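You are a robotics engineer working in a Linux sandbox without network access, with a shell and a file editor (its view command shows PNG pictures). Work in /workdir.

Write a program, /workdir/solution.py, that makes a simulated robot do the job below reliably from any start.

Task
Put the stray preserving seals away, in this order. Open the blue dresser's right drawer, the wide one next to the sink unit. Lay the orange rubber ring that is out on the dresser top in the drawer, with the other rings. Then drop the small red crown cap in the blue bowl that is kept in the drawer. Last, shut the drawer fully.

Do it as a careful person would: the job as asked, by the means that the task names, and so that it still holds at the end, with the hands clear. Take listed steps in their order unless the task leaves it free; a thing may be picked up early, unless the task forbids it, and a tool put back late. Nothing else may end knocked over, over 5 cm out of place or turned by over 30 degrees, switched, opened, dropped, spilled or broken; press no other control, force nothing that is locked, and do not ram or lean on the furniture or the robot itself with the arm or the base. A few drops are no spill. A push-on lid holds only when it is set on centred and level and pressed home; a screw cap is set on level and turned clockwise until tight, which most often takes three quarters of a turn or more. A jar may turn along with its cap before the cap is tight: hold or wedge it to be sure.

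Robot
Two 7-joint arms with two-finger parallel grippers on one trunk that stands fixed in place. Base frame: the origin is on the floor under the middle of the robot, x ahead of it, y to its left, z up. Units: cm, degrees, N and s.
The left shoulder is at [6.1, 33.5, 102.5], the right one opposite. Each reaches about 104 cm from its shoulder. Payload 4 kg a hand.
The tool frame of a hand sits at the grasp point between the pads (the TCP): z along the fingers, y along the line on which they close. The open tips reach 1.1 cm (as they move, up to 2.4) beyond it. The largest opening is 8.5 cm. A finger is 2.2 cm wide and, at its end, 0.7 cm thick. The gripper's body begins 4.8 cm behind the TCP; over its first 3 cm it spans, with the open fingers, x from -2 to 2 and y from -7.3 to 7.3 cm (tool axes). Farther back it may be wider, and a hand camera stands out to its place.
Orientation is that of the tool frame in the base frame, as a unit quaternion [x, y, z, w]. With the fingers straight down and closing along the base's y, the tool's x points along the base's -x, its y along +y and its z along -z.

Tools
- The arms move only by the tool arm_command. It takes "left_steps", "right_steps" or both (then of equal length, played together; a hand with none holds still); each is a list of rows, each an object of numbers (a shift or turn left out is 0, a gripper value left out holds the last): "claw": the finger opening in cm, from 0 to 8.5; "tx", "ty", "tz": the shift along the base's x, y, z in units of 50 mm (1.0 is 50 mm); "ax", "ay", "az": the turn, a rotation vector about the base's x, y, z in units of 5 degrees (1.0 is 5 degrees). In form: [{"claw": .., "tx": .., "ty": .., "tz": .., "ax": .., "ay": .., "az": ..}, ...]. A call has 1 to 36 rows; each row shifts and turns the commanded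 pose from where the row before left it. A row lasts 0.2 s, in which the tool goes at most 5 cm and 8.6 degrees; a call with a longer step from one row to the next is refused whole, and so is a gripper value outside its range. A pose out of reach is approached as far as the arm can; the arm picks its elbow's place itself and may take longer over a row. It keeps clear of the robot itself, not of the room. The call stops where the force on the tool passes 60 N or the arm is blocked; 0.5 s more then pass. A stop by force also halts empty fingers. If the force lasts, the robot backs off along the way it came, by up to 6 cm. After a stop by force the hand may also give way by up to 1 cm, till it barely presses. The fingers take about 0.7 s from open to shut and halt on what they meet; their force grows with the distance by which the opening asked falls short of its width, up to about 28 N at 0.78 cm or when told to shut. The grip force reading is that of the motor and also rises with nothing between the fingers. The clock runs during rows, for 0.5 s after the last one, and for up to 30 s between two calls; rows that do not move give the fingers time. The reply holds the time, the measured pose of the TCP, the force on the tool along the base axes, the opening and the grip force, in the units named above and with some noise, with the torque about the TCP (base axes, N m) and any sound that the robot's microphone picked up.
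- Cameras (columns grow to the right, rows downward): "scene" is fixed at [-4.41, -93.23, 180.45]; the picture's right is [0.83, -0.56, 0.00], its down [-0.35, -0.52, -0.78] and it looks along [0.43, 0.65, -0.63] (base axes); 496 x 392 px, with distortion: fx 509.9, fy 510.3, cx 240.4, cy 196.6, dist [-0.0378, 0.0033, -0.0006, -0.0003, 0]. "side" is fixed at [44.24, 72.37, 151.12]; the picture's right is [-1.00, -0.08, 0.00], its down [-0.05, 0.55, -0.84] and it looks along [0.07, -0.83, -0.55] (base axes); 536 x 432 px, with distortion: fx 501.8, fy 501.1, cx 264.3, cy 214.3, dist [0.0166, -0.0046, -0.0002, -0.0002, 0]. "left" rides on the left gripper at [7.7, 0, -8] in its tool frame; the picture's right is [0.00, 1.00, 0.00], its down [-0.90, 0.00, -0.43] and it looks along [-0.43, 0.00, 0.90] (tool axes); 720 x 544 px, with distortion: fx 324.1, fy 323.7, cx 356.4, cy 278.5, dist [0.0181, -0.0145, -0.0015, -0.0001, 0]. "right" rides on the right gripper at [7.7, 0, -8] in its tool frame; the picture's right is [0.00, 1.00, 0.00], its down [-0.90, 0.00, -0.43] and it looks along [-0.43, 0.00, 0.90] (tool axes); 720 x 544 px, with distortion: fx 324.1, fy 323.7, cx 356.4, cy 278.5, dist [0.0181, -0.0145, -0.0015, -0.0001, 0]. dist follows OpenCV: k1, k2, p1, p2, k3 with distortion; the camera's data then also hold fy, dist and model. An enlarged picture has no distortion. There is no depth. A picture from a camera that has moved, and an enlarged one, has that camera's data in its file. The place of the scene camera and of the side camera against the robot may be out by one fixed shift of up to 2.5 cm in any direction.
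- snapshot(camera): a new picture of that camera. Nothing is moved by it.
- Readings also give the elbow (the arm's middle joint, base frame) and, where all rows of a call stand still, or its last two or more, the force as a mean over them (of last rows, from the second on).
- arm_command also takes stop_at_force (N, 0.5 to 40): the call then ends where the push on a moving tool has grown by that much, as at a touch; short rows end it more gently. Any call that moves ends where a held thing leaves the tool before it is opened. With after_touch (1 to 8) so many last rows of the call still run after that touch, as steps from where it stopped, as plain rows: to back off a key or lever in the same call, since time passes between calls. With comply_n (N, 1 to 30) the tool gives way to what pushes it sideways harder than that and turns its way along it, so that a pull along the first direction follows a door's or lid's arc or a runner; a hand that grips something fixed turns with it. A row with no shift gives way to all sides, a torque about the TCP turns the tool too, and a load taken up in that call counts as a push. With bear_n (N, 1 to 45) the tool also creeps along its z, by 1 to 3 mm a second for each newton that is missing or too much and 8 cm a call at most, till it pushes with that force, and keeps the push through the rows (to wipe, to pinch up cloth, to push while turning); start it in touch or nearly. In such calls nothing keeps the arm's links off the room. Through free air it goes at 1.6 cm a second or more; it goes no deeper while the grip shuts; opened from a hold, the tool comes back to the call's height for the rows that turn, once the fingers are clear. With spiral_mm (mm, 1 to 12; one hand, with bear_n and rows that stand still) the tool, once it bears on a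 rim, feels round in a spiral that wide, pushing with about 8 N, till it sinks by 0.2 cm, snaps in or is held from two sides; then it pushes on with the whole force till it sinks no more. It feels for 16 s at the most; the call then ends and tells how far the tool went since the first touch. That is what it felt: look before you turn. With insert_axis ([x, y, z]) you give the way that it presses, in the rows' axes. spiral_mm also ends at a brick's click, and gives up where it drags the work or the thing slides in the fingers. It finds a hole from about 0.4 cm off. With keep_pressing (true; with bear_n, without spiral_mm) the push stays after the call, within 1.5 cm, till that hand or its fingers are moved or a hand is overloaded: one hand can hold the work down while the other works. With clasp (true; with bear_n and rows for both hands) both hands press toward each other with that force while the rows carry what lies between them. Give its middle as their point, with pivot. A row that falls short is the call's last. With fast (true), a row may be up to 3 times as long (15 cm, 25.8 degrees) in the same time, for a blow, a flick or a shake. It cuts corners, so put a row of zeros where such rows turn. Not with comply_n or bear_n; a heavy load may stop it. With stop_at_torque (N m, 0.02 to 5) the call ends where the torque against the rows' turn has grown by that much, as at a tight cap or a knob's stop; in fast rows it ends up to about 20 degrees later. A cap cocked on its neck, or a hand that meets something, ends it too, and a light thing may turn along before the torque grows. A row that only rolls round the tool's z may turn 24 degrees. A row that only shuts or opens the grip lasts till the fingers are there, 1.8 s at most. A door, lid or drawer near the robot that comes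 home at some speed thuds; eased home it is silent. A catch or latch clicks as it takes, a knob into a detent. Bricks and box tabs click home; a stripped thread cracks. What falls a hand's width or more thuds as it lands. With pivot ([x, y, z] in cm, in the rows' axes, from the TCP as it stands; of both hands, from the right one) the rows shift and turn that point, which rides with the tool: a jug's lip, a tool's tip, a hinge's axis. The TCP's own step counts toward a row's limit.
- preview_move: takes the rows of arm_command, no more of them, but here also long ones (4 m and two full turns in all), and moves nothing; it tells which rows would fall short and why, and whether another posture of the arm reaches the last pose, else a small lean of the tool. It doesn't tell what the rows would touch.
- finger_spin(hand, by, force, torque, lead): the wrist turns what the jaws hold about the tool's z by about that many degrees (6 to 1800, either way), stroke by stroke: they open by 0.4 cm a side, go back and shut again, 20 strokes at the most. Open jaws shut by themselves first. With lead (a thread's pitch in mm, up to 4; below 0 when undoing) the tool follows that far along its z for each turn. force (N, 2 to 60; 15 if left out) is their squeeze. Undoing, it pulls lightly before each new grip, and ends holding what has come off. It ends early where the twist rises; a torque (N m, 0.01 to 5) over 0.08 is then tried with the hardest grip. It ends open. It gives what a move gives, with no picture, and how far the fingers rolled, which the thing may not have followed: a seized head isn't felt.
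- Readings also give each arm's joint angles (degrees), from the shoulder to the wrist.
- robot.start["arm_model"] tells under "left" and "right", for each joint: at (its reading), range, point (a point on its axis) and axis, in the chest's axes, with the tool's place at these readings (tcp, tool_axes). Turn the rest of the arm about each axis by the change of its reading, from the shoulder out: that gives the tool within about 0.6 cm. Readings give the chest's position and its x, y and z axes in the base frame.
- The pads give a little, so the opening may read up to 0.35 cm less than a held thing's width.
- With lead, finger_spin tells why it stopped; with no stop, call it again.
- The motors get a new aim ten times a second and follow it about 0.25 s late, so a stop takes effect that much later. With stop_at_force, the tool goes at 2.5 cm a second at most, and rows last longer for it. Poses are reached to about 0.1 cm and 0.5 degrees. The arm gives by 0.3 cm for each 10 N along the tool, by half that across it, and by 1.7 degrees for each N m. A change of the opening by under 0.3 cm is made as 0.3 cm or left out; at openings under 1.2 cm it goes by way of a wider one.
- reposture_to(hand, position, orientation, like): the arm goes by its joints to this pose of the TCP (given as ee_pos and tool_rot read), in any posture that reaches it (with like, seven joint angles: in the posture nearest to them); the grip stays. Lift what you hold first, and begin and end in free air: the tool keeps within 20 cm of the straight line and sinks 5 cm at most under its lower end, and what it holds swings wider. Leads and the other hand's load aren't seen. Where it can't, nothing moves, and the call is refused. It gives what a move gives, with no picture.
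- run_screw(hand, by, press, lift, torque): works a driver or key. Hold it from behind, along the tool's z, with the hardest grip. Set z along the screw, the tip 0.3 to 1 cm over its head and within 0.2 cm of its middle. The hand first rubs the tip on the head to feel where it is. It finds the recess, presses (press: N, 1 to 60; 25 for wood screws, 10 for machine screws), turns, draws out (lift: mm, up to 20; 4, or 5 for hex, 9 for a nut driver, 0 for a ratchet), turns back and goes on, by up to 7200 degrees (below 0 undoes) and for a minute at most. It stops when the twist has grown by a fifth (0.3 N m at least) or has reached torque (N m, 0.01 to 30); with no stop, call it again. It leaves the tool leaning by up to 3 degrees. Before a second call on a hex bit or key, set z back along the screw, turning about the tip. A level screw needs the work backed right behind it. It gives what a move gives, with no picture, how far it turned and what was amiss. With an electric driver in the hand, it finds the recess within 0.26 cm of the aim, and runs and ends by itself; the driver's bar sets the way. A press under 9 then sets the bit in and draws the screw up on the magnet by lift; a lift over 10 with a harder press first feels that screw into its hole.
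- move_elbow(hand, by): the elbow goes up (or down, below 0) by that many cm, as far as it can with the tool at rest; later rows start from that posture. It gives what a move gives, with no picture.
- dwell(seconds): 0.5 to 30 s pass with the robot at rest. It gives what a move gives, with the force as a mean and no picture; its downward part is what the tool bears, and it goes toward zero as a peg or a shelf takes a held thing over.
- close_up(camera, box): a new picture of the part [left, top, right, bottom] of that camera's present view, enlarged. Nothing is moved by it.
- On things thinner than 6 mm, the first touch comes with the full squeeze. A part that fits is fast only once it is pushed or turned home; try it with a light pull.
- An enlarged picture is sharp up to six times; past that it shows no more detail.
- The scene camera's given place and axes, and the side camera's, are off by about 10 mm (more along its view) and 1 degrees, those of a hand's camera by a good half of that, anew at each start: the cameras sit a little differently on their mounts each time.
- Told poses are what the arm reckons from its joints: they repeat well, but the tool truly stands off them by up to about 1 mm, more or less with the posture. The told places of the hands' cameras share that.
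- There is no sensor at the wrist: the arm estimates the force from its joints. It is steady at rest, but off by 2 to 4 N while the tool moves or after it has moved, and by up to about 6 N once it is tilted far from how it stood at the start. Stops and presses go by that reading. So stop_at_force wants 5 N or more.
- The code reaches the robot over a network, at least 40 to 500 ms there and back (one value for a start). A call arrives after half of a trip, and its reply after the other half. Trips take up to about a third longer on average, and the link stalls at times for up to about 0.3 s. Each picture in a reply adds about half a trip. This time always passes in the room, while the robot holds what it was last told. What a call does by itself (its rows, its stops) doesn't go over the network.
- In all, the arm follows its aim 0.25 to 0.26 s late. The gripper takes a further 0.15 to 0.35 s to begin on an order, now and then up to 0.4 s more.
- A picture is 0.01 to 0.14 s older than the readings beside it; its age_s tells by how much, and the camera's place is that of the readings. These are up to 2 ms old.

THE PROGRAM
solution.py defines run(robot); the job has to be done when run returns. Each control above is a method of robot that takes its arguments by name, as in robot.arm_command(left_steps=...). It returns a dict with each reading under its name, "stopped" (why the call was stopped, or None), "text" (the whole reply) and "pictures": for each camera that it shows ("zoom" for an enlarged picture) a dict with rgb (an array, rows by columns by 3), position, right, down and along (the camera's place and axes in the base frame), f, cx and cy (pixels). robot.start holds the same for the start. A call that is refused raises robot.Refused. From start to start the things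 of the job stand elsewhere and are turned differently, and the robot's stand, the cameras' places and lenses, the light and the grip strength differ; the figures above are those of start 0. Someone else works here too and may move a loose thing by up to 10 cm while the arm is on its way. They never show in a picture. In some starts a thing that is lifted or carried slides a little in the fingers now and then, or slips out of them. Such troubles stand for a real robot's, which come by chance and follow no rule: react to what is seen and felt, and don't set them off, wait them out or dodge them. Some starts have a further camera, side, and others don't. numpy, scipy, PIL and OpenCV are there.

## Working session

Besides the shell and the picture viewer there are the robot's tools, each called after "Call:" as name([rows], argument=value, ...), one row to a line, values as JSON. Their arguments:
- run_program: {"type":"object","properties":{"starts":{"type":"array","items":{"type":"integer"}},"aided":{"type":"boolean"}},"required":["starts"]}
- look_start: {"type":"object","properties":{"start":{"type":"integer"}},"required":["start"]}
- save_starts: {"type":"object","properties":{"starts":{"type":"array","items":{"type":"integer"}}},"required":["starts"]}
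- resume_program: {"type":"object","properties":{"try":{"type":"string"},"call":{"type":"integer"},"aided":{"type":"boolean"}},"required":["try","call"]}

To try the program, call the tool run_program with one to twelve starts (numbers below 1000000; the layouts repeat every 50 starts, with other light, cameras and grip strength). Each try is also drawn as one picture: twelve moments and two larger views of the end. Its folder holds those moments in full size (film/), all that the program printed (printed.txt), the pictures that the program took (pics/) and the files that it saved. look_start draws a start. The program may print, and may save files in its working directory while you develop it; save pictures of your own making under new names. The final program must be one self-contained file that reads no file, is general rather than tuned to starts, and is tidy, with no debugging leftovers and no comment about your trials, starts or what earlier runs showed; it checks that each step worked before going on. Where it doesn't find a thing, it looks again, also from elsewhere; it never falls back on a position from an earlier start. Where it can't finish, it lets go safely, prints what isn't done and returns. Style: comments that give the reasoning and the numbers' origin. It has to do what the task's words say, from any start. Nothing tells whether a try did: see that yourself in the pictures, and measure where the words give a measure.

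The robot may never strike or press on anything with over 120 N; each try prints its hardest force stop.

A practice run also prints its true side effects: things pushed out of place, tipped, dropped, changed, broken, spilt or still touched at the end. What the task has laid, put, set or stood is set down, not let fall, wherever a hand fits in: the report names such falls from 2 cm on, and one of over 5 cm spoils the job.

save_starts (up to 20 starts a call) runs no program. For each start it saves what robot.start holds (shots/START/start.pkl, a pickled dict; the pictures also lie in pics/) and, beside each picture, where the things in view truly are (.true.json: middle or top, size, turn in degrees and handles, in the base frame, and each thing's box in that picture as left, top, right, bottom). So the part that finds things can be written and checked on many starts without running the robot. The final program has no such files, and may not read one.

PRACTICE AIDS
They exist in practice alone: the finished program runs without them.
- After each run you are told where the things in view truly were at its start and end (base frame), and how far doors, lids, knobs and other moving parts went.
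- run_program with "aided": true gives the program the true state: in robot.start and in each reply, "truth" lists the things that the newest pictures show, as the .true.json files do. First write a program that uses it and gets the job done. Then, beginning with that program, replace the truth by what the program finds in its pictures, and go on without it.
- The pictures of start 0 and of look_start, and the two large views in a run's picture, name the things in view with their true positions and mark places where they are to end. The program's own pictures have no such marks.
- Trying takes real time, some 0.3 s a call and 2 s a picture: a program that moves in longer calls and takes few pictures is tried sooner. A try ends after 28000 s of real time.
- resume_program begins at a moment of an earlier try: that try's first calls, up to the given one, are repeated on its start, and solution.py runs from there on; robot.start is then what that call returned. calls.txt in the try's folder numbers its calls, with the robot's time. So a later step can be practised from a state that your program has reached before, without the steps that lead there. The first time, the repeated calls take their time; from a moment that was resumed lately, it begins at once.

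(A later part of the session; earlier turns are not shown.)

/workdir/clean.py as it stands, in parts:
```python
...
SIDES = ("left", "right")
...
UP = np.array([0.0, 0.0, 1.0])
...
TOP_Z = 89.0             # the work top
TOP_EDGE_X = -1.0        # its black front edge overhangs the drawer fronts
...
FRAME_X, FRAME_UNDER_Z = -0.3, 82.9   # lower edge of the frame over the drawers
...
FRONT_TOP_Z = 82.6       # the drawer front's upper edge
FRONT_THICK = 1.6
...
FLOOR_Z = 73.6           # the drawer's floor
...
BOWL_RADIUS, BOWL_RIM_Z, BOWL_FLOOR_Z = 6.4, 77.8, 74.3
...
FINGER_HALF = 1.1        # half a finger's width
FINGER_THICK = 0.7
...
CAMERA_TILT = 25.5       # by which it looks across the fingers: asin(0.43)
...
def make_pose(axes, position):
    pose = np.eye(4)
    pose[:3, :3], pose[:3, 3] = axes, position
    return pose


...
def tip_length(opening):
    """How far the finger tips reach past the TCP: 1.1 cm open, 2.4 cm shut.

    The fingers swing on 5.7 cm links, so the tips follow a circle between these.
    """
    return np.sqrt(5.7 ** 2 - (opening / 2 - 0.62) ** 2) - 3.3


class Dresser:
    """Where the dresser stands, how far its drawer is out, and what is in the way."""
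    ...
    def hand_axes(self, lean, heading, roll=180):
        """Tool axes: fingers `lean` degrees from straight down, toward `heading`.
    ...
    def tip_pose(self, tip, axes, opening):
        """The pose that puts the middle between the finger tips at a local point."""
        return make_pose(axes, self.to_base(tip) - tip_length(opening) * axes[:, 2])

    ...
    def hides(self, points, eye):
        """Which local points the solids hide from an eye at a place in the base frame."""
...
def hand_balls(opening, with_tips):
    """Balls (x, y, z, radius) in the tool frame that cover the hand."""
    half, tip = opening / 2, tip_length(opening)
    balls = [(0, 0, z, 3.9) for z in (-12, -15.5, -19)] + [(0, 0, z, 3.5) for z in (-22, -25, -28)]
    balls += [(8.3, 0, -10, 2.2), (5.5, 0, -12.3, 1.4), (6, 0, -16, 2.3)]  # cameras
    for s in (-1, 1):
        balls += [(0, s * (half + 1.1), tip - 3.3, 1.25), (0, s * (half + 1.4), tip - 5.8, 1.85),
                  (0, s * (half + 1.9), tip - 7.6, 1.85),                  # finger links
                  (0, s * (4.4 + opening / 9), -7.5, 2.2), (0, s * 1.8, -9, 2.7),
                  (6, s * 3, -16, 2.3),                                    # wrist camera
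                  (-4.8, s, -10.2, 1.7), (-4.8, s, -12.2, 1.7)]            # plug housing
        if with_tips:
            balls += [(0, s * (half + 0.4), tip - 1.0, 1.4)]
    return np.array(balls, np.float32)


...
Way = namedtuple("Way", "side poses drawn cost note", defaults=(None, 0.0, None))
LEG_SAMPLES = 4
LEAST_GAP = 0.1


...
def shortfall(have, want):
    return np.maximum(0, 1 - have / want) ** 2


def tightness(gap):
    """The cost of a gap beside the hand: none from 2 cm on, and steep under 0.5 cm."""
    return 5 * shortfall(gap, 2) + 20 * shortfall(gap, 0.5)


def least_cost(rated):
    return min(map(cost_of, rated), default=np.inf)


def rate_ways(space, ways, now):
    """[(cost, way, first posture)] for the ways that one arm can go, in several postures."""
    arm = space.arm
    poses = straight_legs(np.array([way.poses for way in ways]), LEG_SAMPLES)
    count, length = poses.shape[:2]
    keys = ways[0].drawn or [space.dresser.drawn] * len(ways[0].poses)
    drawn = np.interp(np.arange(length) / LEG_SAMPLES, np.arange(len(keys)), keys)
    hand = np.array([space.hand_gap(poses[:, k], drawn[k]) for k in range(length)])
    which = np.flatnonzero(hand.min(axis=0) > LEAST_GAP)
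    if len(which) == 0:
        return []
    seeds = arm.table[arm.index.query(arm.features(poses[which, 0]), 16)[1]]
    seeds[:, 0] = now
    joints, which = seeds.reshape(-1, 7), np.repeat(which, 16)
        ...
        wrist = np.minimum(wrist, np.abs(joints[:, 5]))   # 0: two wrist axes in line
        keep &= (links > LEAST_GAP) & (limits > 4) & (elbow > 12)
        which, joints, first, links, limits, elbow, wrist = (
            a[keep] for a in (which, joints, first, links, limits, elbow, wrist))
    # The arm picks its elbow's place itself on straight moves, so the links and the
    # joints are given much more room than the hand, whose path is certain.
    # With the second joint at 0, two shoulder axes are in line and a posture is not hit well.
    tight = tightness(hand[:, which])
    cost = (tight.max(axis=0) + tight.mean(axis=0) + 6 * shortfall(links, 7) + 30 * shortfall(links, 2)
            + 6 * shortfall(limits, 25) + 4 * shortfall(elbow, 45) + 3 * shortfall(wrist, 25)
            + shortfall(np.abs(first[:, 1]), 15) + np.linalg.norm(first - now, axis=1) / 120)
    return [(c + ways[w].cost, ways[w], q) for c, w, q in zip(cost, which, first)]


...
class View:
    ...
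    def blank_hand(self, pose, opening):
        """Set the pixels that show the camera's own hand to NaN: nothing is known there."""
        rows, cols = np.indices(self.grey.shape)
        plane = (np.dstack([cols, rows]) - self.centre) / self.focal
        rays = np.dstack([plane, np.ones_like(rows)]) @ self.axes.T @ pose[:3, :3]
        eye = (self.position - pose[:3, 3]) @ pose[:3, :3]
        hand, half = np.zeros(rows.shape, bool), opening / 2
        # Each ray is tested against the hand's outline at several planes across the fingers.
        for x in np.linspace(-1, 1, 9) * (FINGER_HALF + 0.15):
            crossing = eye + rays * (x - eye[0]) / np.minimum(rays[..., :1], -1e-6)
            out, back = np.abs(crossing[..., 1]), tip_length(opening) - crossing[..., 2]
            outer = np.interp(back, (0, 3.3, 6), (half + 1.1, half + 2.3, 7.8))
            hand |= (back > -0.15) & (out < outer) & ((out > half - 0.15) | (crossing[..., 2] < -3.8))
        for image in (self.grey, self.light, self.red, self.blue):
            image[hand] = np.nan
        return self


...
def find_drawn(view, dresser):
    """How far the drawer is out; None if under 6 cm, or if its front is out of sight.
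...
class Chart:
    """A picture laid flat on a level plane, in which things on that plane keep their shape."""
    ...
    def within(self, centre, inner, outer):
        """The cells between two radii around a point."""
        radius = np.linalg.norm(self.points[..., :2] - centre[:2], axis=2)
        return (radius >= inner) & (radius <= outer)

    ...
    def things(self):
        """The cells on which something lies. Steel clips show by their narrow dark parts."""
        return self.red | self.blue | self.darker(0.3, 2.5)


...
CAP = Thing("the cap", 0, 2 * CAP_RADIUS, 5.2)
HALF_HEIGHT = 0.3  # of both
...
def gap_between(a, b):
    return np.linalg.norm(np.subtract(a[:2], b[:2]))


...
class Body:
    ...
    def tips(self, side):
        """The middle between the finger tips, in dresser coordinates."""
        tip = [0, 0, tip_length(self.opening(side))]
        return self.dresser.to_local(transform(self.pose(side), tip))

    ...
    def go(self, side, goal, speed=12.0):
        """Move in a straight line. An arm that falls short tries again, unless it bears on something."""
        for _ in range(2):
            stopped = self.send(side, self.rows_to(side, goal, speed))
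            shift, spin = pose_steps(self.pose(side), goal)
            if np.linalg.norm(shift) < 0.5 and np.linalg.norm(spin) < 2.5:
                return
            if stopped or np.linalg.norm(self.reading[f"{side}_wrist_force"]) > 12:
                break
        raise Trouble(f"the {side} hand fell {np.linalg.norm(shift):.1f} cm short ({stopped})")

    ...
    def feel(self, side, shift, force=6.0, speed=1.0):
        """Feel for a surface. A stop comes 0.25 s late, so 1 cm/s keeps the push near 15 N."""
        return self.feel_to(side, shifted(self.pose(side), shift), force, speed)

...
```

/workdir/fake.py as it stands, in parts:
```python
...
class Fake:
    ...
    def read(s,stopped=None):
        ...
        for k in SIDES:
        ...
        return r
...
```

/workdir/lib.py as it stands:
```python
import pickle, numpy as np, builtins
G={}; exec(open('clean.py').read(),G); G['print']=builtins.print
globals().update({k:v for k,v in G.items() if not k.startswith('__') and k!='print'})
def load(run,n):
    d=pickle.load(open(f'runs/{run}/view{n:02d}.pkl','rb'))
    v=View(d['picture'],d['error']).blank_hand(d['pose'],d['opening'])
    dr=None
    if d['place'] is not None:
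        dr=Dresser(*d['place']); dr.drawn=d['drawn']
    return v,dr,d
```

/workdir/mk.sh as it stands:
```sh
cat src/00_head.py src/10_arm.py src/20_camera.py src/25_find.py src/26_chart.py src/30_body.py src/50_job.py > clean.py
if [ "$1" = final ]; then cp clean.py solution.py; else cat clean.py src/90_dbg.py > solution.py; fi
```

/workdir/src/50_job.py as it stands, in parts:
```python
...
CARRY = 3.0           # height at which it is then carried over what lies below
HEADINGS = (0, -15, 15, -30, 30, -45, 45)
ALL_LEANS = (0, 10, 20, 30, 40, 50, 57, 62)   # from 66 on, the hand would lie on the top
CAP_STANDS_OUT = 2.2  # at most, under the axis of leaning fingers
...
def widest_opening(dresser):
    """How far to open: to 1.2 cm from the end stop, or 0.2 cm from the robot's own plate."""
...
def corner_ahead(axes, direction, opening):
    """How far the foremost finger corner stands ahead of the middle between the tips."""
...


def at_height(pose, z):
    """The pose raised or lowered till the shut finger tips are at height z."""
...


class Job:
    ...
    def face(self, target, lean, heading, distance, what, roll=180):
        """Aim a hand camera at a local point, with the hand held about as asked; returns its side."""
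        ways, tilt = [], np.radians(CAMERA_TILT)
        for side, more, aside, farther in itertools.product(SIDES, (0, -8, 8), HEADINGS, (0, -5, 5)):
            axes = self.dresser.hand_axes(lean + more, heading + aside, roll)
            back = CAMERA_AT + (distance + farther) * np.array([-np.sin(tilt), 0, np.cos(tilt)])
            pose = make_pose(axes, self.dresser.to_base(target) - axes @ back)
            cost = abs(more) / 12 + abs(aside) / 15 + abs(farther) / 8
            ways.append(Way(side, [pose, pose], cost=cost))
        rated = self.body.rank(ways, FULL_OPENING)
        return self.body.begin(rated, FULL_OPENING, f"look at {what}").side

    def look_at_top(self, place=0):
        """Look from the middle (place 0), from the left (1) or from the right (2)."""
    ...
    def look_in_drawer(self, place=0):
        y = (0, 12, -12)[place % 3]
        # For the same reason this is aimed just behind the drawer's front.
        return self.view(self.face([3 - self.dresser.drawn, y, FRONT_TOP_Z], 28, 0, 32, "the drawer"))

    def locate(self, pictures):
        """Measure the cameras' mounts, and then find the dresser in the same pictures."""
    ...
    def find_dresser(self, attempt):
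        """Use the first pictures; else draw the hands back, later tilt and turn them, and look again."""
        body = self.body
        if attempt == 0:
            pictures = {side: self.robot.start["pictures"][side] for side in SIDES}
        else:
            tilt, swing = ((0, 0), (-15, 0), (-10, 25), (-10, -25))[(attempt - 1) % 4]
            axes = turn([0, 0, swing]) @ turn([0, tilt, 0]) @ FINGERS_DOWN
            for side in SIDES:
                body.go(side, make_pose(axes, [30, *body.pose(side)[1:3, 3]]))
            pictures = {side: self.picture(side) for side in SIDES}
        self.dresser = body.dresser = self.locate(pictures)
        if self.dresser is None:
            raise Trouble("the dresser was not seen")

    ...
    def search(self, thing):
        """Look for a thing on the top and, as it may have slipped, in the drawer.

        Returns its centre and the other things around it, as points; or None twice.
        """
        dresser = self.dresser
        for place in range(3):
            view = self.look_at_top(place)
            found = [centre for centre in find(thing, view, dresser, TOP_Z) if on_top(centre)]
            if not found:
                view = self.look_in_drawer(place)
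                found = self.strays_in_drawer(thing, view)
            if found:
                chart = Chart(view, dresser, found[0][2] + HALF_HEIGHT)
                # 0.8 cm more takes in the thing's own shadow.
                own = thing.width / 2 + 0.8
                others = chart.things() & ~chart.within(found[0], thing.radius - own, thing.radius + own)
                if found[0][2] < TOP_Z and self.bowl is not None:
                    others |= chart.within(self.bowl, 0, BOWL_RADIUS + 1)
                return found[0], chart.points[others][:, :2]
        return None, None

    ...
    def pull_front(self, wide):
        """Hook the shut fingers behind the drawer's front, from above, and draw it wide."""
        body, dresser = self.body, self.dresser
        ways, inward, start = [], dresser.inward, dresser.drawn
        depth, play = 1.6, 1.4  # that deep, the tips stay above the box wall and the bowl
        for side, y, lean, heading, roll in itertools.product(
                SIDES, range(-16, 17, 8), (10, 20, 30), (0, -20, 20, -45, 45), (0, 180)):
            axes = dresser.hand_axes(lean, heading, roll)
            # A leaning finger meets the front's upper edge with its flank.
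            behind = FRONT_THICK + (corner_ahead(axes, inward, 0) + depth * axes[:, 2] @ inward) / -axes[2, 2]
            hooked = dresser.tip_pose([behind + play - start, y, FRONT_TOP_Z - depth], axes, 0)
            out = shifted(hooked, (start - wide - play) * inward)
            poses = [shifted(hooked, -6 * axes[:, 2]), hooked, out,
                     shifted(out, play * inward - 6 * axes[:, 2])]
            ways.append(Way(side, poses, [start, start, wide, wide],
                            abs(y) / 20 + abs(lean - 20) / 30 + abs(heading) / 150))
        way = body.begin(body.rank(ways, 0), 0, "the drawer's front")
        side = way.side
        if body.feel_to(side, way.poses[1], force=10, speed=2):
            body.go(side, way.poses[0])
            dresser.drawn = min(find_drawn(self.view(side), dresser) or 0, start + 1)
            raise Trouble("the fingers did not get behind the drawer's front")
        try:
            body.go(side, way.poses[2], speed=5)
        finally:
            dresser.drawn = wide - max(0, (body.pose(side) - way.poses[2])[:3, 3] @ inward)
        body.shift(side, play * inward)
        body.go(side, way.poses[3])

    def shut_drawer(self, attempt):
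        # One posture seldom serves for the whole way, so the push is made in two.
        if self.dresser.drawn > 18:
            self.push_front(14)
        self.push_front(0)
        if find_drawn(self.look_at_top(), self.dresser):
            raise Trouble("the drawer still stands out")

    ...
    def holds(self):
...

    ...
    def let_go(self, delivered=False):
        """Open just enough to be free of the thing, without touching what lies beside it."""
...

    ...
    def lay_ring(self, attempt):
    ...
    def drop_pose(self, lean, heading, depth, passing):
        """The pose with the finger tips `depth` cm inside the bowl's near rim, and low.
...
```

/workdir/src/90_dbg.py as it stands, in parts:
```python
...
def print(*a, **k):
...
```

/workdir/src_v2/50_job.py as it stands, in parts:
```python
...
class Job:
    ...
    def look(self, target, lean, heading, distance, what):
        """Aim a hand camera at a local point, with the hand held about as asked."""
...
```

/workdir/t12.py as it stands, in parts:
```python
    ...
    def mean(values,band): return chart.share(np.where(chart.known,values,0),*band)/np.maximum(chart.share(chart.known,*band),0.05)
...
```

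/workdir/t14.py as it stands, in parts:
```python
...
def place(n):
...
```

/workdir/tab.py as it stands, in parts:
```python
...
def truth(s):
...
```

```bash
cd /workdir && sed -n '/def all_balls/,/^class Space/p' src/10_arm.py; sed -n '/# -- picking up and carrying/,$p' src/50_job.py
```

```text
    def all_balls(self, joints):
        """(x, y, z, radius) of the whole arm in one posture, as an obstacle."""
        pose, links = self.link_balls(joints[None])
        hand = hand_balls(FULL_OPENING, True)
        return np.vstack([np.c_[links[0], LINK_RADII], self.column(),
                          np.c_[transform(pose[0], hand[:, :3]), hand[:, 3]]])

    def column(self):
        """Balls on the fixed column under the shoulder."""
        return np.array([(*self.points[0, :2], z, 5.5) for z in (77, 83, 89, 95, 102)])


class Space:
    # -- picking up and carrying ---------------------------------------------

    def pinch_pose(self, thing, centre, wall, lean, heading):
        """The pose that holds a thing on a surface; a ring by its left (1) or right (-1) wall.

        The lowest finger corners then stand on the surface. A leaning pad meets a flat
        thing only with a triangle at that corner, whose middle is put on the thing.
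        """
        sin, cos = np.sin(np.radians(lean)), np.cos(np.radians(lean))
        middle = HALF_HEIGHT * (cos / sin - sin / cos) / 2 if lean else FINGER_HALF
        tip = centre + turn([0, 0, heading]) @ [FINGER_HALF * cos - middle, wall * thing.radius,
                                                FINGER_HALF * sin]
        return self.dresser.tip_pose(tip, self.dresser.hand_axes(lean, heading), thing.width)

    def grasps(self, thing, centre, others, leans):
        """[(cost, pose, (wall, lean, heading))], dearer where a finger would meet something."""
        tree, grasps = cKDTree(np.vstack([others, [99, 99]])), []
        fingers = [(x, s * (y + FINGER_THICK) / 2, tip_length(thing.width))
                   for x in (-0.8, 0, 0.8) for s in (-1, 1) for y in (thing.width + 1, thing.opening)]
        for style in itertools.product((-1, 1) if thing.radius else (0,), leans,
                                       HEADINGS + (-60, 60, -80, 80)):
            pose = self.pinch_pose(thing, centre, *style)
            feet = self.dresser.to_local(transform(pose, fingers))
            room = tree.query(feet[:, :2])[0].min()
            cost = style[1] / 28 + abs(style[2]) / 45 + 8 * shortfall(room, 1.0)
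            if centre[2] == TOP_Z and feet[:, 0].max() < TOP_EDGE_X + 1:
                cost += 3  # no surface to feel there
            grasps.append((cost, pose, style))
        return grasps

    def carry_poses(self, grasp, centre, goal):
        """Hover, grasp, hover, and on to a pose over the goal.

        From the top, the thing first comes in line with the goal and only then passes
        the front edge, so that it is never over the room's floor.
        """
        hover = shifted(grasp, -HOVER * grasp[:3, 2])
        height = CARRY + (TOP_Z if centre[2] == TOP_Z else BOWL_RIM_Z)
        over = at_height(goal, height)
        inside = min(centre[0], 5) - self.dresser.to_local(over[:3, 3])[0]
        inside = max(inside, 0) * (centre[2] == TOP_Z)
        in_line = at_height(make_pose(grasp[:3, :3], over[:3, 3] + inside * self.dresser.inward), height)
        return [hover, grasp, hover, in_line, over]

    def aim(self, thing, side, centre, tolerance):
        """A thing's centre as the hand's camera sees it now."""
        found = [c for c in find(thing, self.view(side), self.dresser, centre[2])
                 if gap_between(c, centre) < tolerance]
        if not found:
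            raise Trouble(f"{thing.name} no longer lies where it was seen")
        return min(found, key=lambda c: gap_between(c, centre))

    def pick_up(self, thing, centre, rated):
        """Take a thing by the best of the rated ways, and carry it over its goal."""
        body = self.body
        way = body.begin(rated, thing.opening, thing.name)
        side, grasp = way.side, way.poses[1]
        near = self.aim(thing, side, centre, 1.5)
        grasp = shifted(grasp, self.dresser.frame[:3, :3] @ (near - centre))
        # The tips come forward as they shut, so they feel the surface from farther on.
        longer = (tip_length(thing.width) - tip_length(thing.opening)) * grasp[:3, 2]
        body.go(side, shifted(grasp, longer + 1.0 * UP), speed=6)
        self.aim(thing, side, near, 0.7)
        touched = body.feel(side, -1.7 * UP)
        high = (body.pose(side)[:3, 3] - grasp[:3, 3] - longer)[2]
        if high > 0.35:
            raise Trouble(f"a finger came down on something beside {thing.name}")
        body.go(side, shifted(grasp, (high * touched + 0.05) * UP))
        width = body.grip(side, 0)
        self.held = side, thing, [body.pose(side)]
        # The pads give, so the opening may read 0.35 cm less than the thing's width.
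        if abs(width - thing.width) > 0.45:
            raise Trouble(f"the fingers shut to {width:.1f} cm, not on {thing.name}")
        self.carry(shifted(body.pose(side), 1.5 * UP), 5)
        self.carry(way.poses[2], 6)
        for pose in way.poses[3:5]:
            self.carry(pose, 10)
        return way

    def holds(self):
        return self.body.opening(self.held[0]) > 0.15

    def check_hold(self):
        if not self.holds():
            raise Trouble(f"{self.held[1].name} slipped out of the fingers")

    def carry(self, pose, speed):
        side, _, passed = self.held
        try:
            self.body.go(side, pose, speed)
        finally:
            self.check_hold()  # a slip also stops the move, and is then the truer reason
        passed.append(pose)

    def let_go(self, delivered=False):
        """Open just enough to be free of the thing, without touching what lies beside it."""
        side, thing, _ = self.held
        self.body.grip(side, thing.width + 1.4)
        self.held = None
        if delivered:
            self.delivered.add(thing)

    def make_safe(self):
        """After trouble: take a held thing back to where it lay, and get the hands clear."""
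        if self.held:
            side, _, passed = self.held
            for pose in passed[::-1]:
                if self.holds():
                    self.body.go(side, pose, speed=6)
            self.let_go()
        if self.dresser:
            for side in SIDES:
                if on_rail(self.body.opening(side)):
                    self.body.grip(side, RAIL_OPENING)
                self.body.withdraw(side)

    def laying_ways(self, thing, centre, others, spots, leans):
        """Ways to set a thing down at one of the spots. It keeps its lean, and so stays level."""
        ways = []
        for cost, grasp, (wall, lean, heading) in self.grasps(thing, centre, others, leans):
            for (spot, price), swing in itertools.product(spots, (0, -30, 30)):
                laid = self.pinch_pose(thing, spot, wall, lean, heading + swing)
                away = shifted(laid, 12 * UP if spot[2] < TOP_Z else -HOVER * laid[:3, 2])
                poses = self.carry_poses(grasp, centre, laid) + [laid, away]
                ways += [Way(side, poses, None, cost + price + abs(swing) / 60, spot) for side in SIDES]
        return self.body.rank(ways, thing.opening)

    def move(self, thing, centre, rated):
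        """Pick a thing up and set it down, by the best of the laying ways; returns its centre."""
        body = self.body
        way = self.pick_up(thing, centre, rated)
        side, spot, (over, laid, away) = way.side, way.note, way.poses[4:]
        # It may have slid in the fingers, so its place in them is measured.
        lifted = spot + (over - laid)[2, 3] * UP
        for held in find(thing, self.view(side), self.dresser, lifted[2]):
            if gap_between(held, lifted) < 1.5:
                laid = shifted(laid, self.dresser.frame[:3, :3] @ (lifted - held))
        self.carry(shifted(laid, 1.5 * UP), 8)
        body.feel(side, -2.2 * UP)
        self.check_hold()
        if body.pose(side)[2, 3] > laid[2, 3] + 0.7:
            raise Trouble(f"{thing.name} met something before it was down")
        body.shift(side, 0.1 * UP)
        self.let_go(delivered=spot[2] == FLOOR_Z)
        body.shift(side, 2 * UP)
        body.go(side, away)
        return self.aim(thing, side, spot, 2.5)

    def within_reach(self, thing, centre, others, ways_from):
        """Returns a thing's centre and the rated ways from there to its place.

        Far back or far aside, the hand may have no grasp that also serves in the drawer.
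        The thing is then first brought to the front of the top, to be taken anew.
        """
        direct = ways_from(centre, others)
        easy = least_cost(direct) < 7  # most ways cost 2 to 5
        if easy or centre[2] < TOP_Z or (direct and centre[0] < 8):
            return centre, direct
        spots = [np.array([5.0, y, TOP_Z]) for y in range(-15, 26, 10)]
        stages = [(spot, least_cost(ways_from(spot, others))) for spot in spots
                  if all(gap_between(spot, other) > thing.radius + thing.opening / 2 for other in others)]
        stages = [(spot, cost) for spot, cost in stages if cost < least_cost(direct)]
        staged = self.laying_ways(thing, centre, others, stages, ALL_LEANS)
        if least_cost(staged) - 2 >= least_cost(direct):
            return centre, direct
        centre = self.move(thing, centre, staged)
        return centre, ways_from(centre, others)

    # -- the ring and the cap ------------------------------------------------

    def ring_ways(self, centre, others):
        return self.laying_ways(RING, centre, others, self.spots, (0, 10, 20, 30))

    def lay_ring(self, attempt):
        centre, others = self.search(RING)
        if centre is None:
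            raise Trouble("the ring was not seen")
        if centre[2] == FLOOR_Z and RING in self.delivered:
            return
        centre, rated = self.within_reach(RING, centre, others, self.ring_ways)
        if centre[2] == FLOOR_Z and not rated:
            print("The ring slipped into the drawer, out of reach; it is left where it lies.")
            return
        self.move(RING, centre, rated)

    def drop_pose(self, lean, heading, depth, passing):
        """The pose with the finger tips `depth` cm inside the bowl's near rim, and low.

        The fingers' axis lies `passing` cm over the rim, which curves in beside them by
        a fifth of the depth.
        """
        sin, cos = np.sin(np.radians(lean)), np.cos(np.radians(lean))
        tip = self.bowl + turn([0, 0, heading]) @ [depth - BOWL_RADIUS, 0, 0]
        tip[2] = max(BOWL_RIM_Z + (passing - 0.8 * depth * cos) / sin, BOWL_FLOOR_Z + 0.5 + CAP_STANDS_OUT * sin)
        return self.dresser.tip_pose(tip, self.dresser.hand_axes(lean, heading), CAP.width)

    def plain_drops(self):
        """[(price, heading, pose outside, pose to let go)]: the best few for each heading.

        The bowl stands at or under the top's edge, so the hand reaches in aslant; if need
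        be only over the bowl's near slope, from which the cap slides in.
        """
        dresser, drops = self.dresser, []
        space = Space(None, dresser, [], hand_balls(CAP.opening, False))
        for heading in HEADINGS + (-60, 60):
            options = []
            for lean, depth in itertools.product((30, 45, 58, 65, 71), (BOWL_RADIUS, 4.5, 3, 2)):
                low = self.drop_pose(lean, heading, depth, CAP_STANDS_OUT + 0.3)
                gap = space.hand_gap(low[None], dresser.drawn)[0]
                if gap > 0.3 and (lean > 30 or depth > 3):
                    options.append(((BOWL_RADIUS - depth) / 1.5 + (lean - 30) / 25, gap, low))
            options.sort(key=lambda entry: entry[0] + tightness(entry[1]))
            drops += [(price, heading, shifted(low, -9 * low[:3, 2]), low)
                      for price, _, low in options[:4]]
        return drops

    def skimming_drops(self):
        """The same for a cap that is flush with the fingers' lower flank.

        These reach a bowl whose middle is up to 11.5 cm under the top. The hand starts low
        and a little steeper, so that the cap clears the frame and the wrist the drawer.
        """
        dresser, start = self.dresser, [TOP_EDGE_X - 1.2, self.bowl[1], FRAME_UNDER_Z - 2.7]
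        return [(5 - depth + tightness(over_rim), 0,
                 dresser.tip_pose(start, dresser.hand_axes(lean - 4, 0), CAP.width),
                 self.drop_pose(lean, 0, depth, FINGER_HALF + over_rim))
                for lean, depth, over_rim in itertools.product((68, 71, 73, 74.5), (2, 1.5), (0.7, 0.3))]

    def cap_ways(self, centre, others):
        """Ways to take the cap to the bowl."""
        plain = self.grasps(CAP, centre, others, ALL_LEANS)
        flush = [(cost, shifted(grasp, (FINGER_HALF - CAP_RADIUS) * grasp[:3, 0]), style)
                 for cost, grasp, style in self.grasps(CAP, centre, others, (0,))]
        ways = []
        for (cost, grasp, (_, _, heading)), (price, end_heading, outside, low) in itertools.chain(
                itertools.product(plain, self.plain_drops()),
                itertools.product(flush, self.skimming_drops())):
            if abs(end_heading - heading) <= 45:
                poses = self.carry_poses(grasp, centre, shifted(outside, -2 * self.dresser.inward))
                total = cost + price + abs(end_heading - heading) / 60
                ways += [Way(side, poses + [outside, low], None, total) for side in SIDES]
        return self.body.rank(ways, CAP.opening)

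    def look_for_bowl(self, attempt):
        """Look from above again, and then under the top, with the camera below the hand."""
        self.bowl = find_bowl(self.look_in_drawer(attempt), self.dresser)
        if self.bowl is None:
            side = self.face([3, (-12, 0, 12)[attempt % 3], BOWL_RIM_Z], 35, 0, 25, "the bowl", roll=0)
            self.bowl = find_shaded_bowl(self.view(side), self.dresser)
        if self.bowl is None:
            raise Trouble("the blue bowl was not seen")

    def drop_cap(self, attempt):
        body, dresser = self.body, self.dresser
        if self.bowl is None:
            self.look_for_bowl(attempt)
        centre, others = self.search(CAP)
        if centre is self.bowl:
            return
        if centre is None:
            if CAP not in self.delivered:
                raise Trouble("the cap was not seen")
            print("The cap was let go inside the bowl's rim, and is out of sight since.")
            return
        way = self.pick_up(CAP, *self.within_reach(CAP, centre, others, self.cap_ways))
        side, (outside, low) = way.side, way.poses[5:]
        self.carry(outside, 10)
        view = self.view(side)
        if not dresser.hides(np.r_[self.bowl[:2], BOWL_RIM_Z], view.position):
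            bowl = find_bowl(view, dresser)
            if bowl is None or gap_between(bowl, self.bowl) > 1.2:
                self.bowl = bowl
                raise Trouble("the bowl no longer stands where it was seen")
        body.feel_to(side, low, force=10, speed=2)
        self.check_hold()
        if gap_between(body.pose(side)[:3, 3], low[:3, 3]) > 0.4:
            raise Trouble("the hand met something on its way to the bowl")
        self.let_go(delivered=True)
        body.go(side, outside, speed=4)
        if not cap_in_bowl(self.view(side), dresser, self.bowl):
            raise Trouble("the cap was not seen in the bowl")

    def attempt(self, step):
        """Try a step till it works, and return whether it did."""
        for attempt in range(TRIES):
            self.body.variety = max(attempt - 1, 0)
            try:
                step(attempt)
                return True
            except (Trouble, self.robot.Refused) as trouble:
                print(f"Trouble: {trouble}.")
            try:
                self.make_safe()
            except (Trouble, self.robot.Refused) as trouble:
                print(f"Trouble in getting clear: {trouble}.")
        return False


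def run(robot):
    job = Job(robot)
    steps = [("find the dresser", job.find_dresser),
             ("open the drawer", job.open_drawer),
             ("lay the ring in the drawer", job.lay_ring),
             ("drop the cap in the bowl", job.drop_cap),
             ("shut the drawer", job.shut_drawer)]
    for k, (_, step) in enumerate(steps):
        if not job.attempt(step):
            print("Not done: " + ", ".join(name for name, _ in steps[k:]) + ".")
            return
    print("Done: the ring and the cap are put away and the drawer is shut.")
```

```bash
cd /workdir && python - <<'EOF'
def sub(path, old, new):
    s=open(path).read(); assert s.count(old)==1, (s.count(old), old)
    open(path,'w').write(s.replace(old,new))
A='src/10_arm.py'; J='src/50_job.py'; B='src/30_body.py'
sub(A,'''    cost = (tight.max(axis=0) + tight.mean(axis=0) + 6 * shortfall(links, 7) + 30 * shortfall(links, 2)
''','''    cost = (tight.max(axis=0) + tight.mean(axis=0)
            + 6 * shortfall(links, 7) + 30 * shortfall(links, 2)
''')
sub(A,"    count, length = poses.shape[:2]\n","    length = poses.shape[1]\n")
sub(A,"LEAST_GAP = 0.1\n","LEAST_GAP = 0.1  # as true as the arm keeps to a pose; gaps that small are a last resort\n")
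sub(A,"    balls = [(0, 0, z, 3.9) for z in (-12, -15.5, -19)] + [(0, 0, z, 3.5) for z in (-22, -25, -28)]\n",
"    balls = [(0, 0, z, 3.9) for z in (-12, -15.5, -19)]                    # gripper's base\n    balls += [(0, 0, z, 3.5) for z in (-22, -25, -28)]                     # wrist\n")
sub('src/20_camera.py',"            hand |= (back > -0.15) & (out < outer) & ((out > half - 0.15) | (crossing[..., 2] < -3.8))\n",
"            between = (out < half - 0.15) & (crossing[..., 2] > -3.8)\n            hand |= (back > -0.15) & (out < outer) & ~between\n")
sub(B,'''"""Move in a straight line. An arm that falls short tries again, unless it bears on something."""''',
'''"""Move in a straight line. An arm that falls short tries again, unless under load."""''')
sub(J,'''        """Aim a hand camera at a local point, with the hand held about as asked; returns its side."""
        ways, tilt = [], np.radians(CAMERA_TILT)
        for side, more, aside, farther in itertools.product(SIDES, (0, -8, 8), HEADINGS, (0, -5, 5)):
''','''        """Aim a camera at a local point, with the hand held about as asked; returns its side."""
        ways, tilt = [], np.radians(CAMERA_TILT)
        for side, more, aside, farther in itertools.product(
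                SIDES, (0, -8, 8), HEADINGS, (0, -5, 5)):
''')
sub(J,'''        y = (0, 12, -12)[place % 3]
        # For the same reason this is aimed just behind the drawer's front.
        return self.view(self.face([3 - self.dresser.drawn, y, FRONT_TOP_Z], 28, 0, 32, "the drawer"))
''','''        # For the same reason this is aimed just behind the drawer's front.
        target = [3 - self.dresser.drawn, (0, 12, -12)[place % 3], FRONT_TOP_Z]
        return self.view(self.face(target, 28, 0, 32, "the drawer"))
''')
sub(J,'''"""Use the first pictures; else draw the hands back, later tilt and turn them, and look again."""''',
'''"""Use the first pictures; else draw the hands back, or tilt and turn them, and look."""''')
sub(J,'''                chart = Chart(view, dresser, found[0][2] + HALF_HEIGHT)
                # 0.8 cm more takes in the thing's own shadow.
                own = thing.width / 2 + 0.8
                others = chart.things() & ~chart.within(found[0], thing.radius - own, thing.radius + own)
                if found[0][2] < TOP_Z and self.bowl is not None:
                    others |= chart.within(self.bowl, 0, BOWL_RADIUS + 1)
                return found[0], chart.points[others][:, :2]
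''','''                centre = found[0]
                chart = Chart(view, dresser, centre[2] + HALF_HEIGHT)
                half = thing.width / 2 + 0.8  # with the thing's own shadow
                own = chart.within(centre, thing.radius - half, thing.radius + half)
                others = chart.things() & ~own
                if centre[2] < TOP_Z and self.bowl is not None:
                    others |= chart.within(self.bowl, 0, BOWL_RADIUS + 1)
                return centre, chart.points[others][:, :2]
''')
sub(J,'''            behind = FRONT_THICK + (corner_ahead(axes, inward, 0) + depth * axes[:, 2] @ inward) / -axes[2, 2]
            hooked = dresser.tip_pose([behind + play - start, y, FRONT_TOP_Z - depth], axes, 0)
''','''            flank = (corner_ahead(axes, inward, 0) + depth * axes[:, 2] @ inward) / -axes[2, 2]
            tip = [FRONT_THICK + flank + play - start, y, FRONT_TOP_Z - depth]
            hooked = dresser.tip_pose(tip, axes, 0)
''')
sub(J,'''        fingers = [(x, s * (y + FINGER_THICK) / 2, tip_length(thing.width))
                   for x in (-0.8, 0, 0.8) for s in (-1, 1) for y in (thing.width + 1, thing.opening)]
''','''        fingers = [(x, s * (y + FINGER_THICK) / 2, tip_length(thing.width)) for x, s, y
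                   in itertools.product((-0.8, 0, 0.8), (-1, 1), (thing.width + 1, thing.opening))]
''')
sub(J,'''        in_line = at_height(make_pose(grasp[:3, :3], over[:3, 3] + inside * self.dresser.inward), height)
        return [hover, grasp, hover, in_line, over]
''','''        in_line = make_pose(grasp[:3, :3], over[:3, 3] + inside * self.dresser.inward)
        return [hover, grasp, hover, at_height(in_line, height), over]
''')
sub(J,'''                ways += [Way(side, poses, None, cost + price + abs(swing) / 60, spot) for side in SIDES]
''','''                total = cost + price + abs(swing) / 60
                ways += [Way(side, poses, None, total, spot) for side in SIDES]
''')
sub(J,'''        spots = [np.array([5.0, y, TOP_Z]) for y in range(-15, 26, 10)]
        stages = [(spot, least_cost(ways_from(spot, others))) for spot in spots
                  if all(gap_between(spot, other) > thing.radius + thing.opening / 2 for other in others)]
''','''        spots = [np.array([STAGE_X, y, TOP_Z]) for y in range(-15, 26, 10)]
        room = thing.radius + thing.opening / 2
        stages = [(spot, least_cost(ways_from(spot, others))) for spot in spots
                  if all(gap_between(spot, other) > room for other in others)]
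''')
sub(J,'''        easy = least_cost(direct) < 7  # most ways cost 2 to 5
        if easy or centre[2] < TOP_Z or (direct and centre[0] < 8):
''','''        easy = least_cost(direct) < 7  # a way with room all round costs 2 to 5
        if easy or centre[2] < TOP_Z or (direct and centre[0] < STAGE_X + 3):
''')
sub(J,'''        if least_cost(staged) - 2 >= least_cost(direct):
''','''        if least_cost(staged) - 2 >= least_cost(direct):  # less what any second grasp costs
''')
sub(J,"inside = min(centre[0], 5) -","inside = min(centre[0], STAGE_X) -")
sub(J,"HEADINGS = (0, -15","STAGE_X = 5.0         # a ring lies wholly on the top there, and a hand fits in upright\nHEADINGS = (0, -15")
sub(J,'''        tip[2] = max(BOWL_RIM_Z + (passing - 0.8 * depth * cos) / sin, BOWL_FLOOR_Z + 0.5 + CAP_STANDS_OUT * sin)
''','''        tip[2] = max(BOWL_RIM_Z + (passing - 0.8 * depth * cos) / sin,
                     BOWL_FLOOR_Z + 0.5 + CAP_STANDS_OUT * sin)
''')
sub(J,'''        dresser, start = self.dresser, [TOP_EDGE_X - 1.2, self.bowl[1], FRAME_UNDER_Z - 2.7]
        return [(5 - depth + tightness(over_rim), 0,
                 dresser.tip_pose(start, dresser.hand_axes(lean - 4, 0), CAP.width),
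                 self.drop_pose(lean, 0, depth, FINGER_HALF + over_rim))
                for lean, depth, over_rim in itertools.product((68, 71, 73, 74.5), (2, 1.5), (0.7, 0.3))]
''','''        dresser, drops = self.dresser, []
        start = [TOP_EDGE_X - 1.2, self.bowl[1], FRAME_UNDER_Z - 2.7]
        for lean, depth, over_rim in itertools.product((68, 71, 73, 74.5), (2, 1.5), (0.7, 0.3)):
            outside = dresser.tip_pose(start, dresser.hand_axes(lean - 4, 0), CAP.width)
            low = self.drop_pose(lean, 0, depth, FINGER_HALF + over_rim)
            drops.append((5 - depth + tightness(over_rim), 0, outside, low))
        return drops
''')
sub(J,'''            side = self.face([3, (-12, 0, 12)[attempt % 3], BOWL_RIM_Z], 35, 0, 25, "the bowl", roll=0)
''','''            target = [3, (-12, 0, 12)[attempt % 3], BOWL_RIM_Z]
            side = self.face(target, 35, 0, 25, "the bowl", roll=0)
''')
sub(J,'''        """Ways to take the cap to the bowl."""
''','''        """Ways to take the cap to the bowl. An upright hand can also take it off-centre."""
''')
sub(J,'''    def make_safe(self):
        """After trouble: take a held thing back to where it lay, and get the hands clear."""
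        if self.held:
            side, _, passed = self.held
            for pose in passed[::-1]:
                if self.holds():
                    self.body.go(side, pose, speed=6)
            self.let_go()
''','''    def put_back(self):
        """Take a held thing back the way it came; if that is barred, lower it where it is."""
        side, _, passed = self.held
        try:
            for pose in passed[::-1]:
                if self.holds():
                    self.body.go(side, pose, speed=6)
        except Trouble:
            if self.holds():
                self.body.feel(side, (FLOOR_Z - self.body.tips(side)[2]) * UP)
        self.let_go()

    def make_safe(self):
        """After trouble: let go of what is held, and get the hands clear."""
        if self.held:
            self.put_back()
''')
sub(J,"    def lay_ring(self, attempt):","    def lay_ring(self, _attempt):")
sub(J,"if find_drawn(self.look_at_top(), self.dresser):","if find_drawn(self.look_at_top(attempt), self.dresser):")
sub(J,'''        view = self.view(side)
        if not dresser.hides(''','''        # The bowl is checked once more from close by, unless the top hides it from there.
        view = self.view(side)
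        if not dresser.hides(''')
sub(J,'''        if centre is self.bowl:
            return
        if centre is None:
''','''        if centre is self.bowl:  # it has been seen in the bowl
            return
        if centre is None:
            # Far under the top the bowl's inside is black. That the cap lies nowhere else
            # is then all that can be seen of the drop.
''')
EOF
sh mk.sh; awk 'length>100 {print FILENAME": "FNR": "length": "$0}' clean.py; wc clean.py; sed -n 1,125p src/50_job.py
```

```text
 1672 10391 83253 clean.py
# ----------------------------------------------------------------------------
# The job
# ----------------------------------------------------------------------------

RAIL_OPENING = 3.2    # 1 cm of play on either side of the rail
FIRST_PULL = 8.5      # makes a gap in which the shut fingers have 2 cm on either side
HOVER = 5.0           # a thing is aimed at from this far back along the fingers
CARRY = 3.0           # height at which it is then carried over what lies below
STAGE_X = 5.0         # a ring lies wholly on the top there, and a hand fits in upright
HEADINGS = (0, -15, 15, -30, 30, -45, 45)
ALL_LEANS = (0, 10, 20, 30, 40, 50, 57, 62)   # from 66 on, the hand would lie on the top
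CAP_STANDS_OUT = 2.2  # at most, under the axis of leaning fingers
TRIES = 8             # of each step


def widest_opening(dresser):
    """How far to open: to 1.2 cm from the end stop, or 0.2 cm from the robot's own plate."""
    rail = np.linspace([-RAIL_DEPTH, -FRONT_HALF, RAIL_Z], [-RAIL_DEPTH, FRONT_HALF, RAIL_Z], 110)
    plate = np.array(PLATE)
    for drawn in np.arange(0, TRAVEL - 1.2, 0.1):
        ahead = dresser.to_base(rail - [drawn, 0, 0])
        if box_distance(ahead, plate[::2], plate[1::2]).min() < 0.25:
            break
    return float(drawn)


def on_rail(opening):
    """Whether the jaws have shut on the rail; tilted by 15 degrees they stand 0.6 cm wider."""
    return RAIL_THICK - 0.5 < opening < RAIL_THICK + 1.1


def corner_ahead(axes, direction, opening):
    """How far the foremost finger corner stands ahead of the middle between the tips."""
    return (FINGER_HALF * abs(axes[:, 0] @ direction)
            + (opening / 2 + FINGER_THICK) * abs(axes[:, 1] @ direction))


def at_height(pose, z):
    """The pose raised or lowered till the shut finger tips are at height z."""
    return shifted(pose, (z - transform(pose, [0, 0, tip_length(0)])[2]) * UP)


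class Job:
    """The steps of the task. Each raises Trouble if it fails, and can then be tried again."""

    def __init__(self, robot):
        self.robot = robot
        self.body = Body(robot)
        self.errors = {}          # of each hand camera's mount
        self.dresser = None
        self.first_chart = None   # the drawer's floor before anything was put in,
        self.kept_rings = []      # the rings that lay there,
        self.spots = []           # and the free places beside them
        self.bowl = None
        self.delivered = set()    # the things that have been let go at their places
        self.held = None          # (hand, thing, the poses passed since it was picked up)

    # -- looking -------------------------------------------------------------

    def picture(self, side):
        return self.robot.snapshot(camera=side)["pictures"][side]

    def view(self, side, picture=None):
        view = View(picture or self.picture(side), self.errors[side])
        return view.blank_hand(self.body.pose(side), self.body.opening(side))

    def face(self, target, lean, heading, distance, what, roll=180):
        """Aim a camera at a local point, with the hand held about as asked; returns its side."""
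        ways, tilt = [], np.radians(CAMERA_TILT)
        for side, more, aside, farther in itertools.product(
                SIDES, (0, -8, 8), HEADINGS, (0, -5, 5)):
            axes = self.dresser.hand_axes(lean + more, heading + aside, roll)
            back = CAMERA_AT + (distance + farther) * np.array([-np.sin(tilt), 0, np.cos(tilt)])
            pose = make_pose(axes, self.dresser.to_base(target) - axes @ back)
            cost = abs(more) / 12 + abs(aside) / 15 + abs(farther) / 8
            ways.append(Way(side, [pose, pose], cost=cost))
        rated = self.body.rank(ways, FULL_OPENING)
        return self.body.begin(rated, FULL_OPENING, f"look at {what}").side

    def look_at_top(self, place=0):
        """Look from the middle (place 0), from the left (1) or from the right (2)."""
        y, heading = ((5, 0), (25, -15), (-10, 25))[place % 3]
        # Aimed at the front edge, the whole top lies in the picture's upper half,
        # which the fingers do not hide.
        view = self.view(self.face([-3, y, TOP_UNDER_Z], 60, heading, 40, "the dresser top"))
        self.dresser.bottle = find_bottle(view, self.dresser) or self.dresser.bottle
        return view

    def look_in_drawer(self, place=0):
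        # For the same reason this is aimed just behind the drawer's front.
        target = [3 - self.dresser.drawn, (0, 12, -12)[place % 3], FRONT_TOP_Z]
        return self.view(self.face(target, 28, 0, 32, "the drawer"))

    def locate(self, pictures):
        """Measure the cameras' mounts, and then find the dresser in the same pictures."""
        for side, picture in pictures.items():
            self.errors[side] = mount_error(picture, self.body.pose(side), self.body.opening(side))
        return find_dresser([self.view(side, picture) for side, picture in pictures.items()])

    def find_dresser(self, attempt):
        """Use the first pictures; else draw the hands back, or tilt and turn them, and look."""
        body = self.body
        if attempt == 0:
            pictures = {side: self.robot.start["pictures"][side] for side in SIDES}
        else:
            tilt, swing = ((0, 0), (-15, 0), (-10, 25), (-10, -25))[(attempt - 1) % 4]
            axes = turn([0, 0, swing]) @ turn([0, tilt, 0]) @ FINGERS_DOWN
            for side in SIDES:
                body.go(side, make_pose(axes, [30, *body.pose(side)[1:3, 3]]))
            pictures = {side: self.picture(side) for side in SIDES}
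        self.dresser = body.dresser = self.locate(pictures)
        if self.dresser is None:
            raise Trouble("the dresser was not seen")

    def find_dresser_anew(self, attempt):
        """Look down along its front, and take the place seen from there."""
        side = self.face([0, (5, -5, 15)[attempt % 3], 45], 42, 0, 72, "the dresser's front")
        dresser = self.locate({side: self.picture(side)})
        if dresser:
            self.dresser.move_to(*dresser.place)

    def search(self, thing):
        """Look for a thing on the top and, as it may have slipped, in the drawer.

        Returns its centre and the other things around it, as points; or None twice.
```

```bash
cd /workdir && python - <<'EOF'
from lib import *
from tab import truth
out=[]
for n in range(50):
    dr=truth(n)['dresser right drawer']; ax=-np.array(dr['axis']); c=np.array(dr['centre'])-15*ax
    d=Dresser(c[0],c[1],np.degrees(np.arctan2(ax[1],ax[0]))); w=widest_opening(d)
    if w<30.8: out.append((n,d.place.round(0).tolist(),round(w,1)))
print(out)
EOF
```

```text
[(1, [52.0, 46.0, 45.0], 23.2), (41, [56.0, 43.0, 45.0], 26.3), (48, [52.0, 46.0, 45.0], 23.2)]
```

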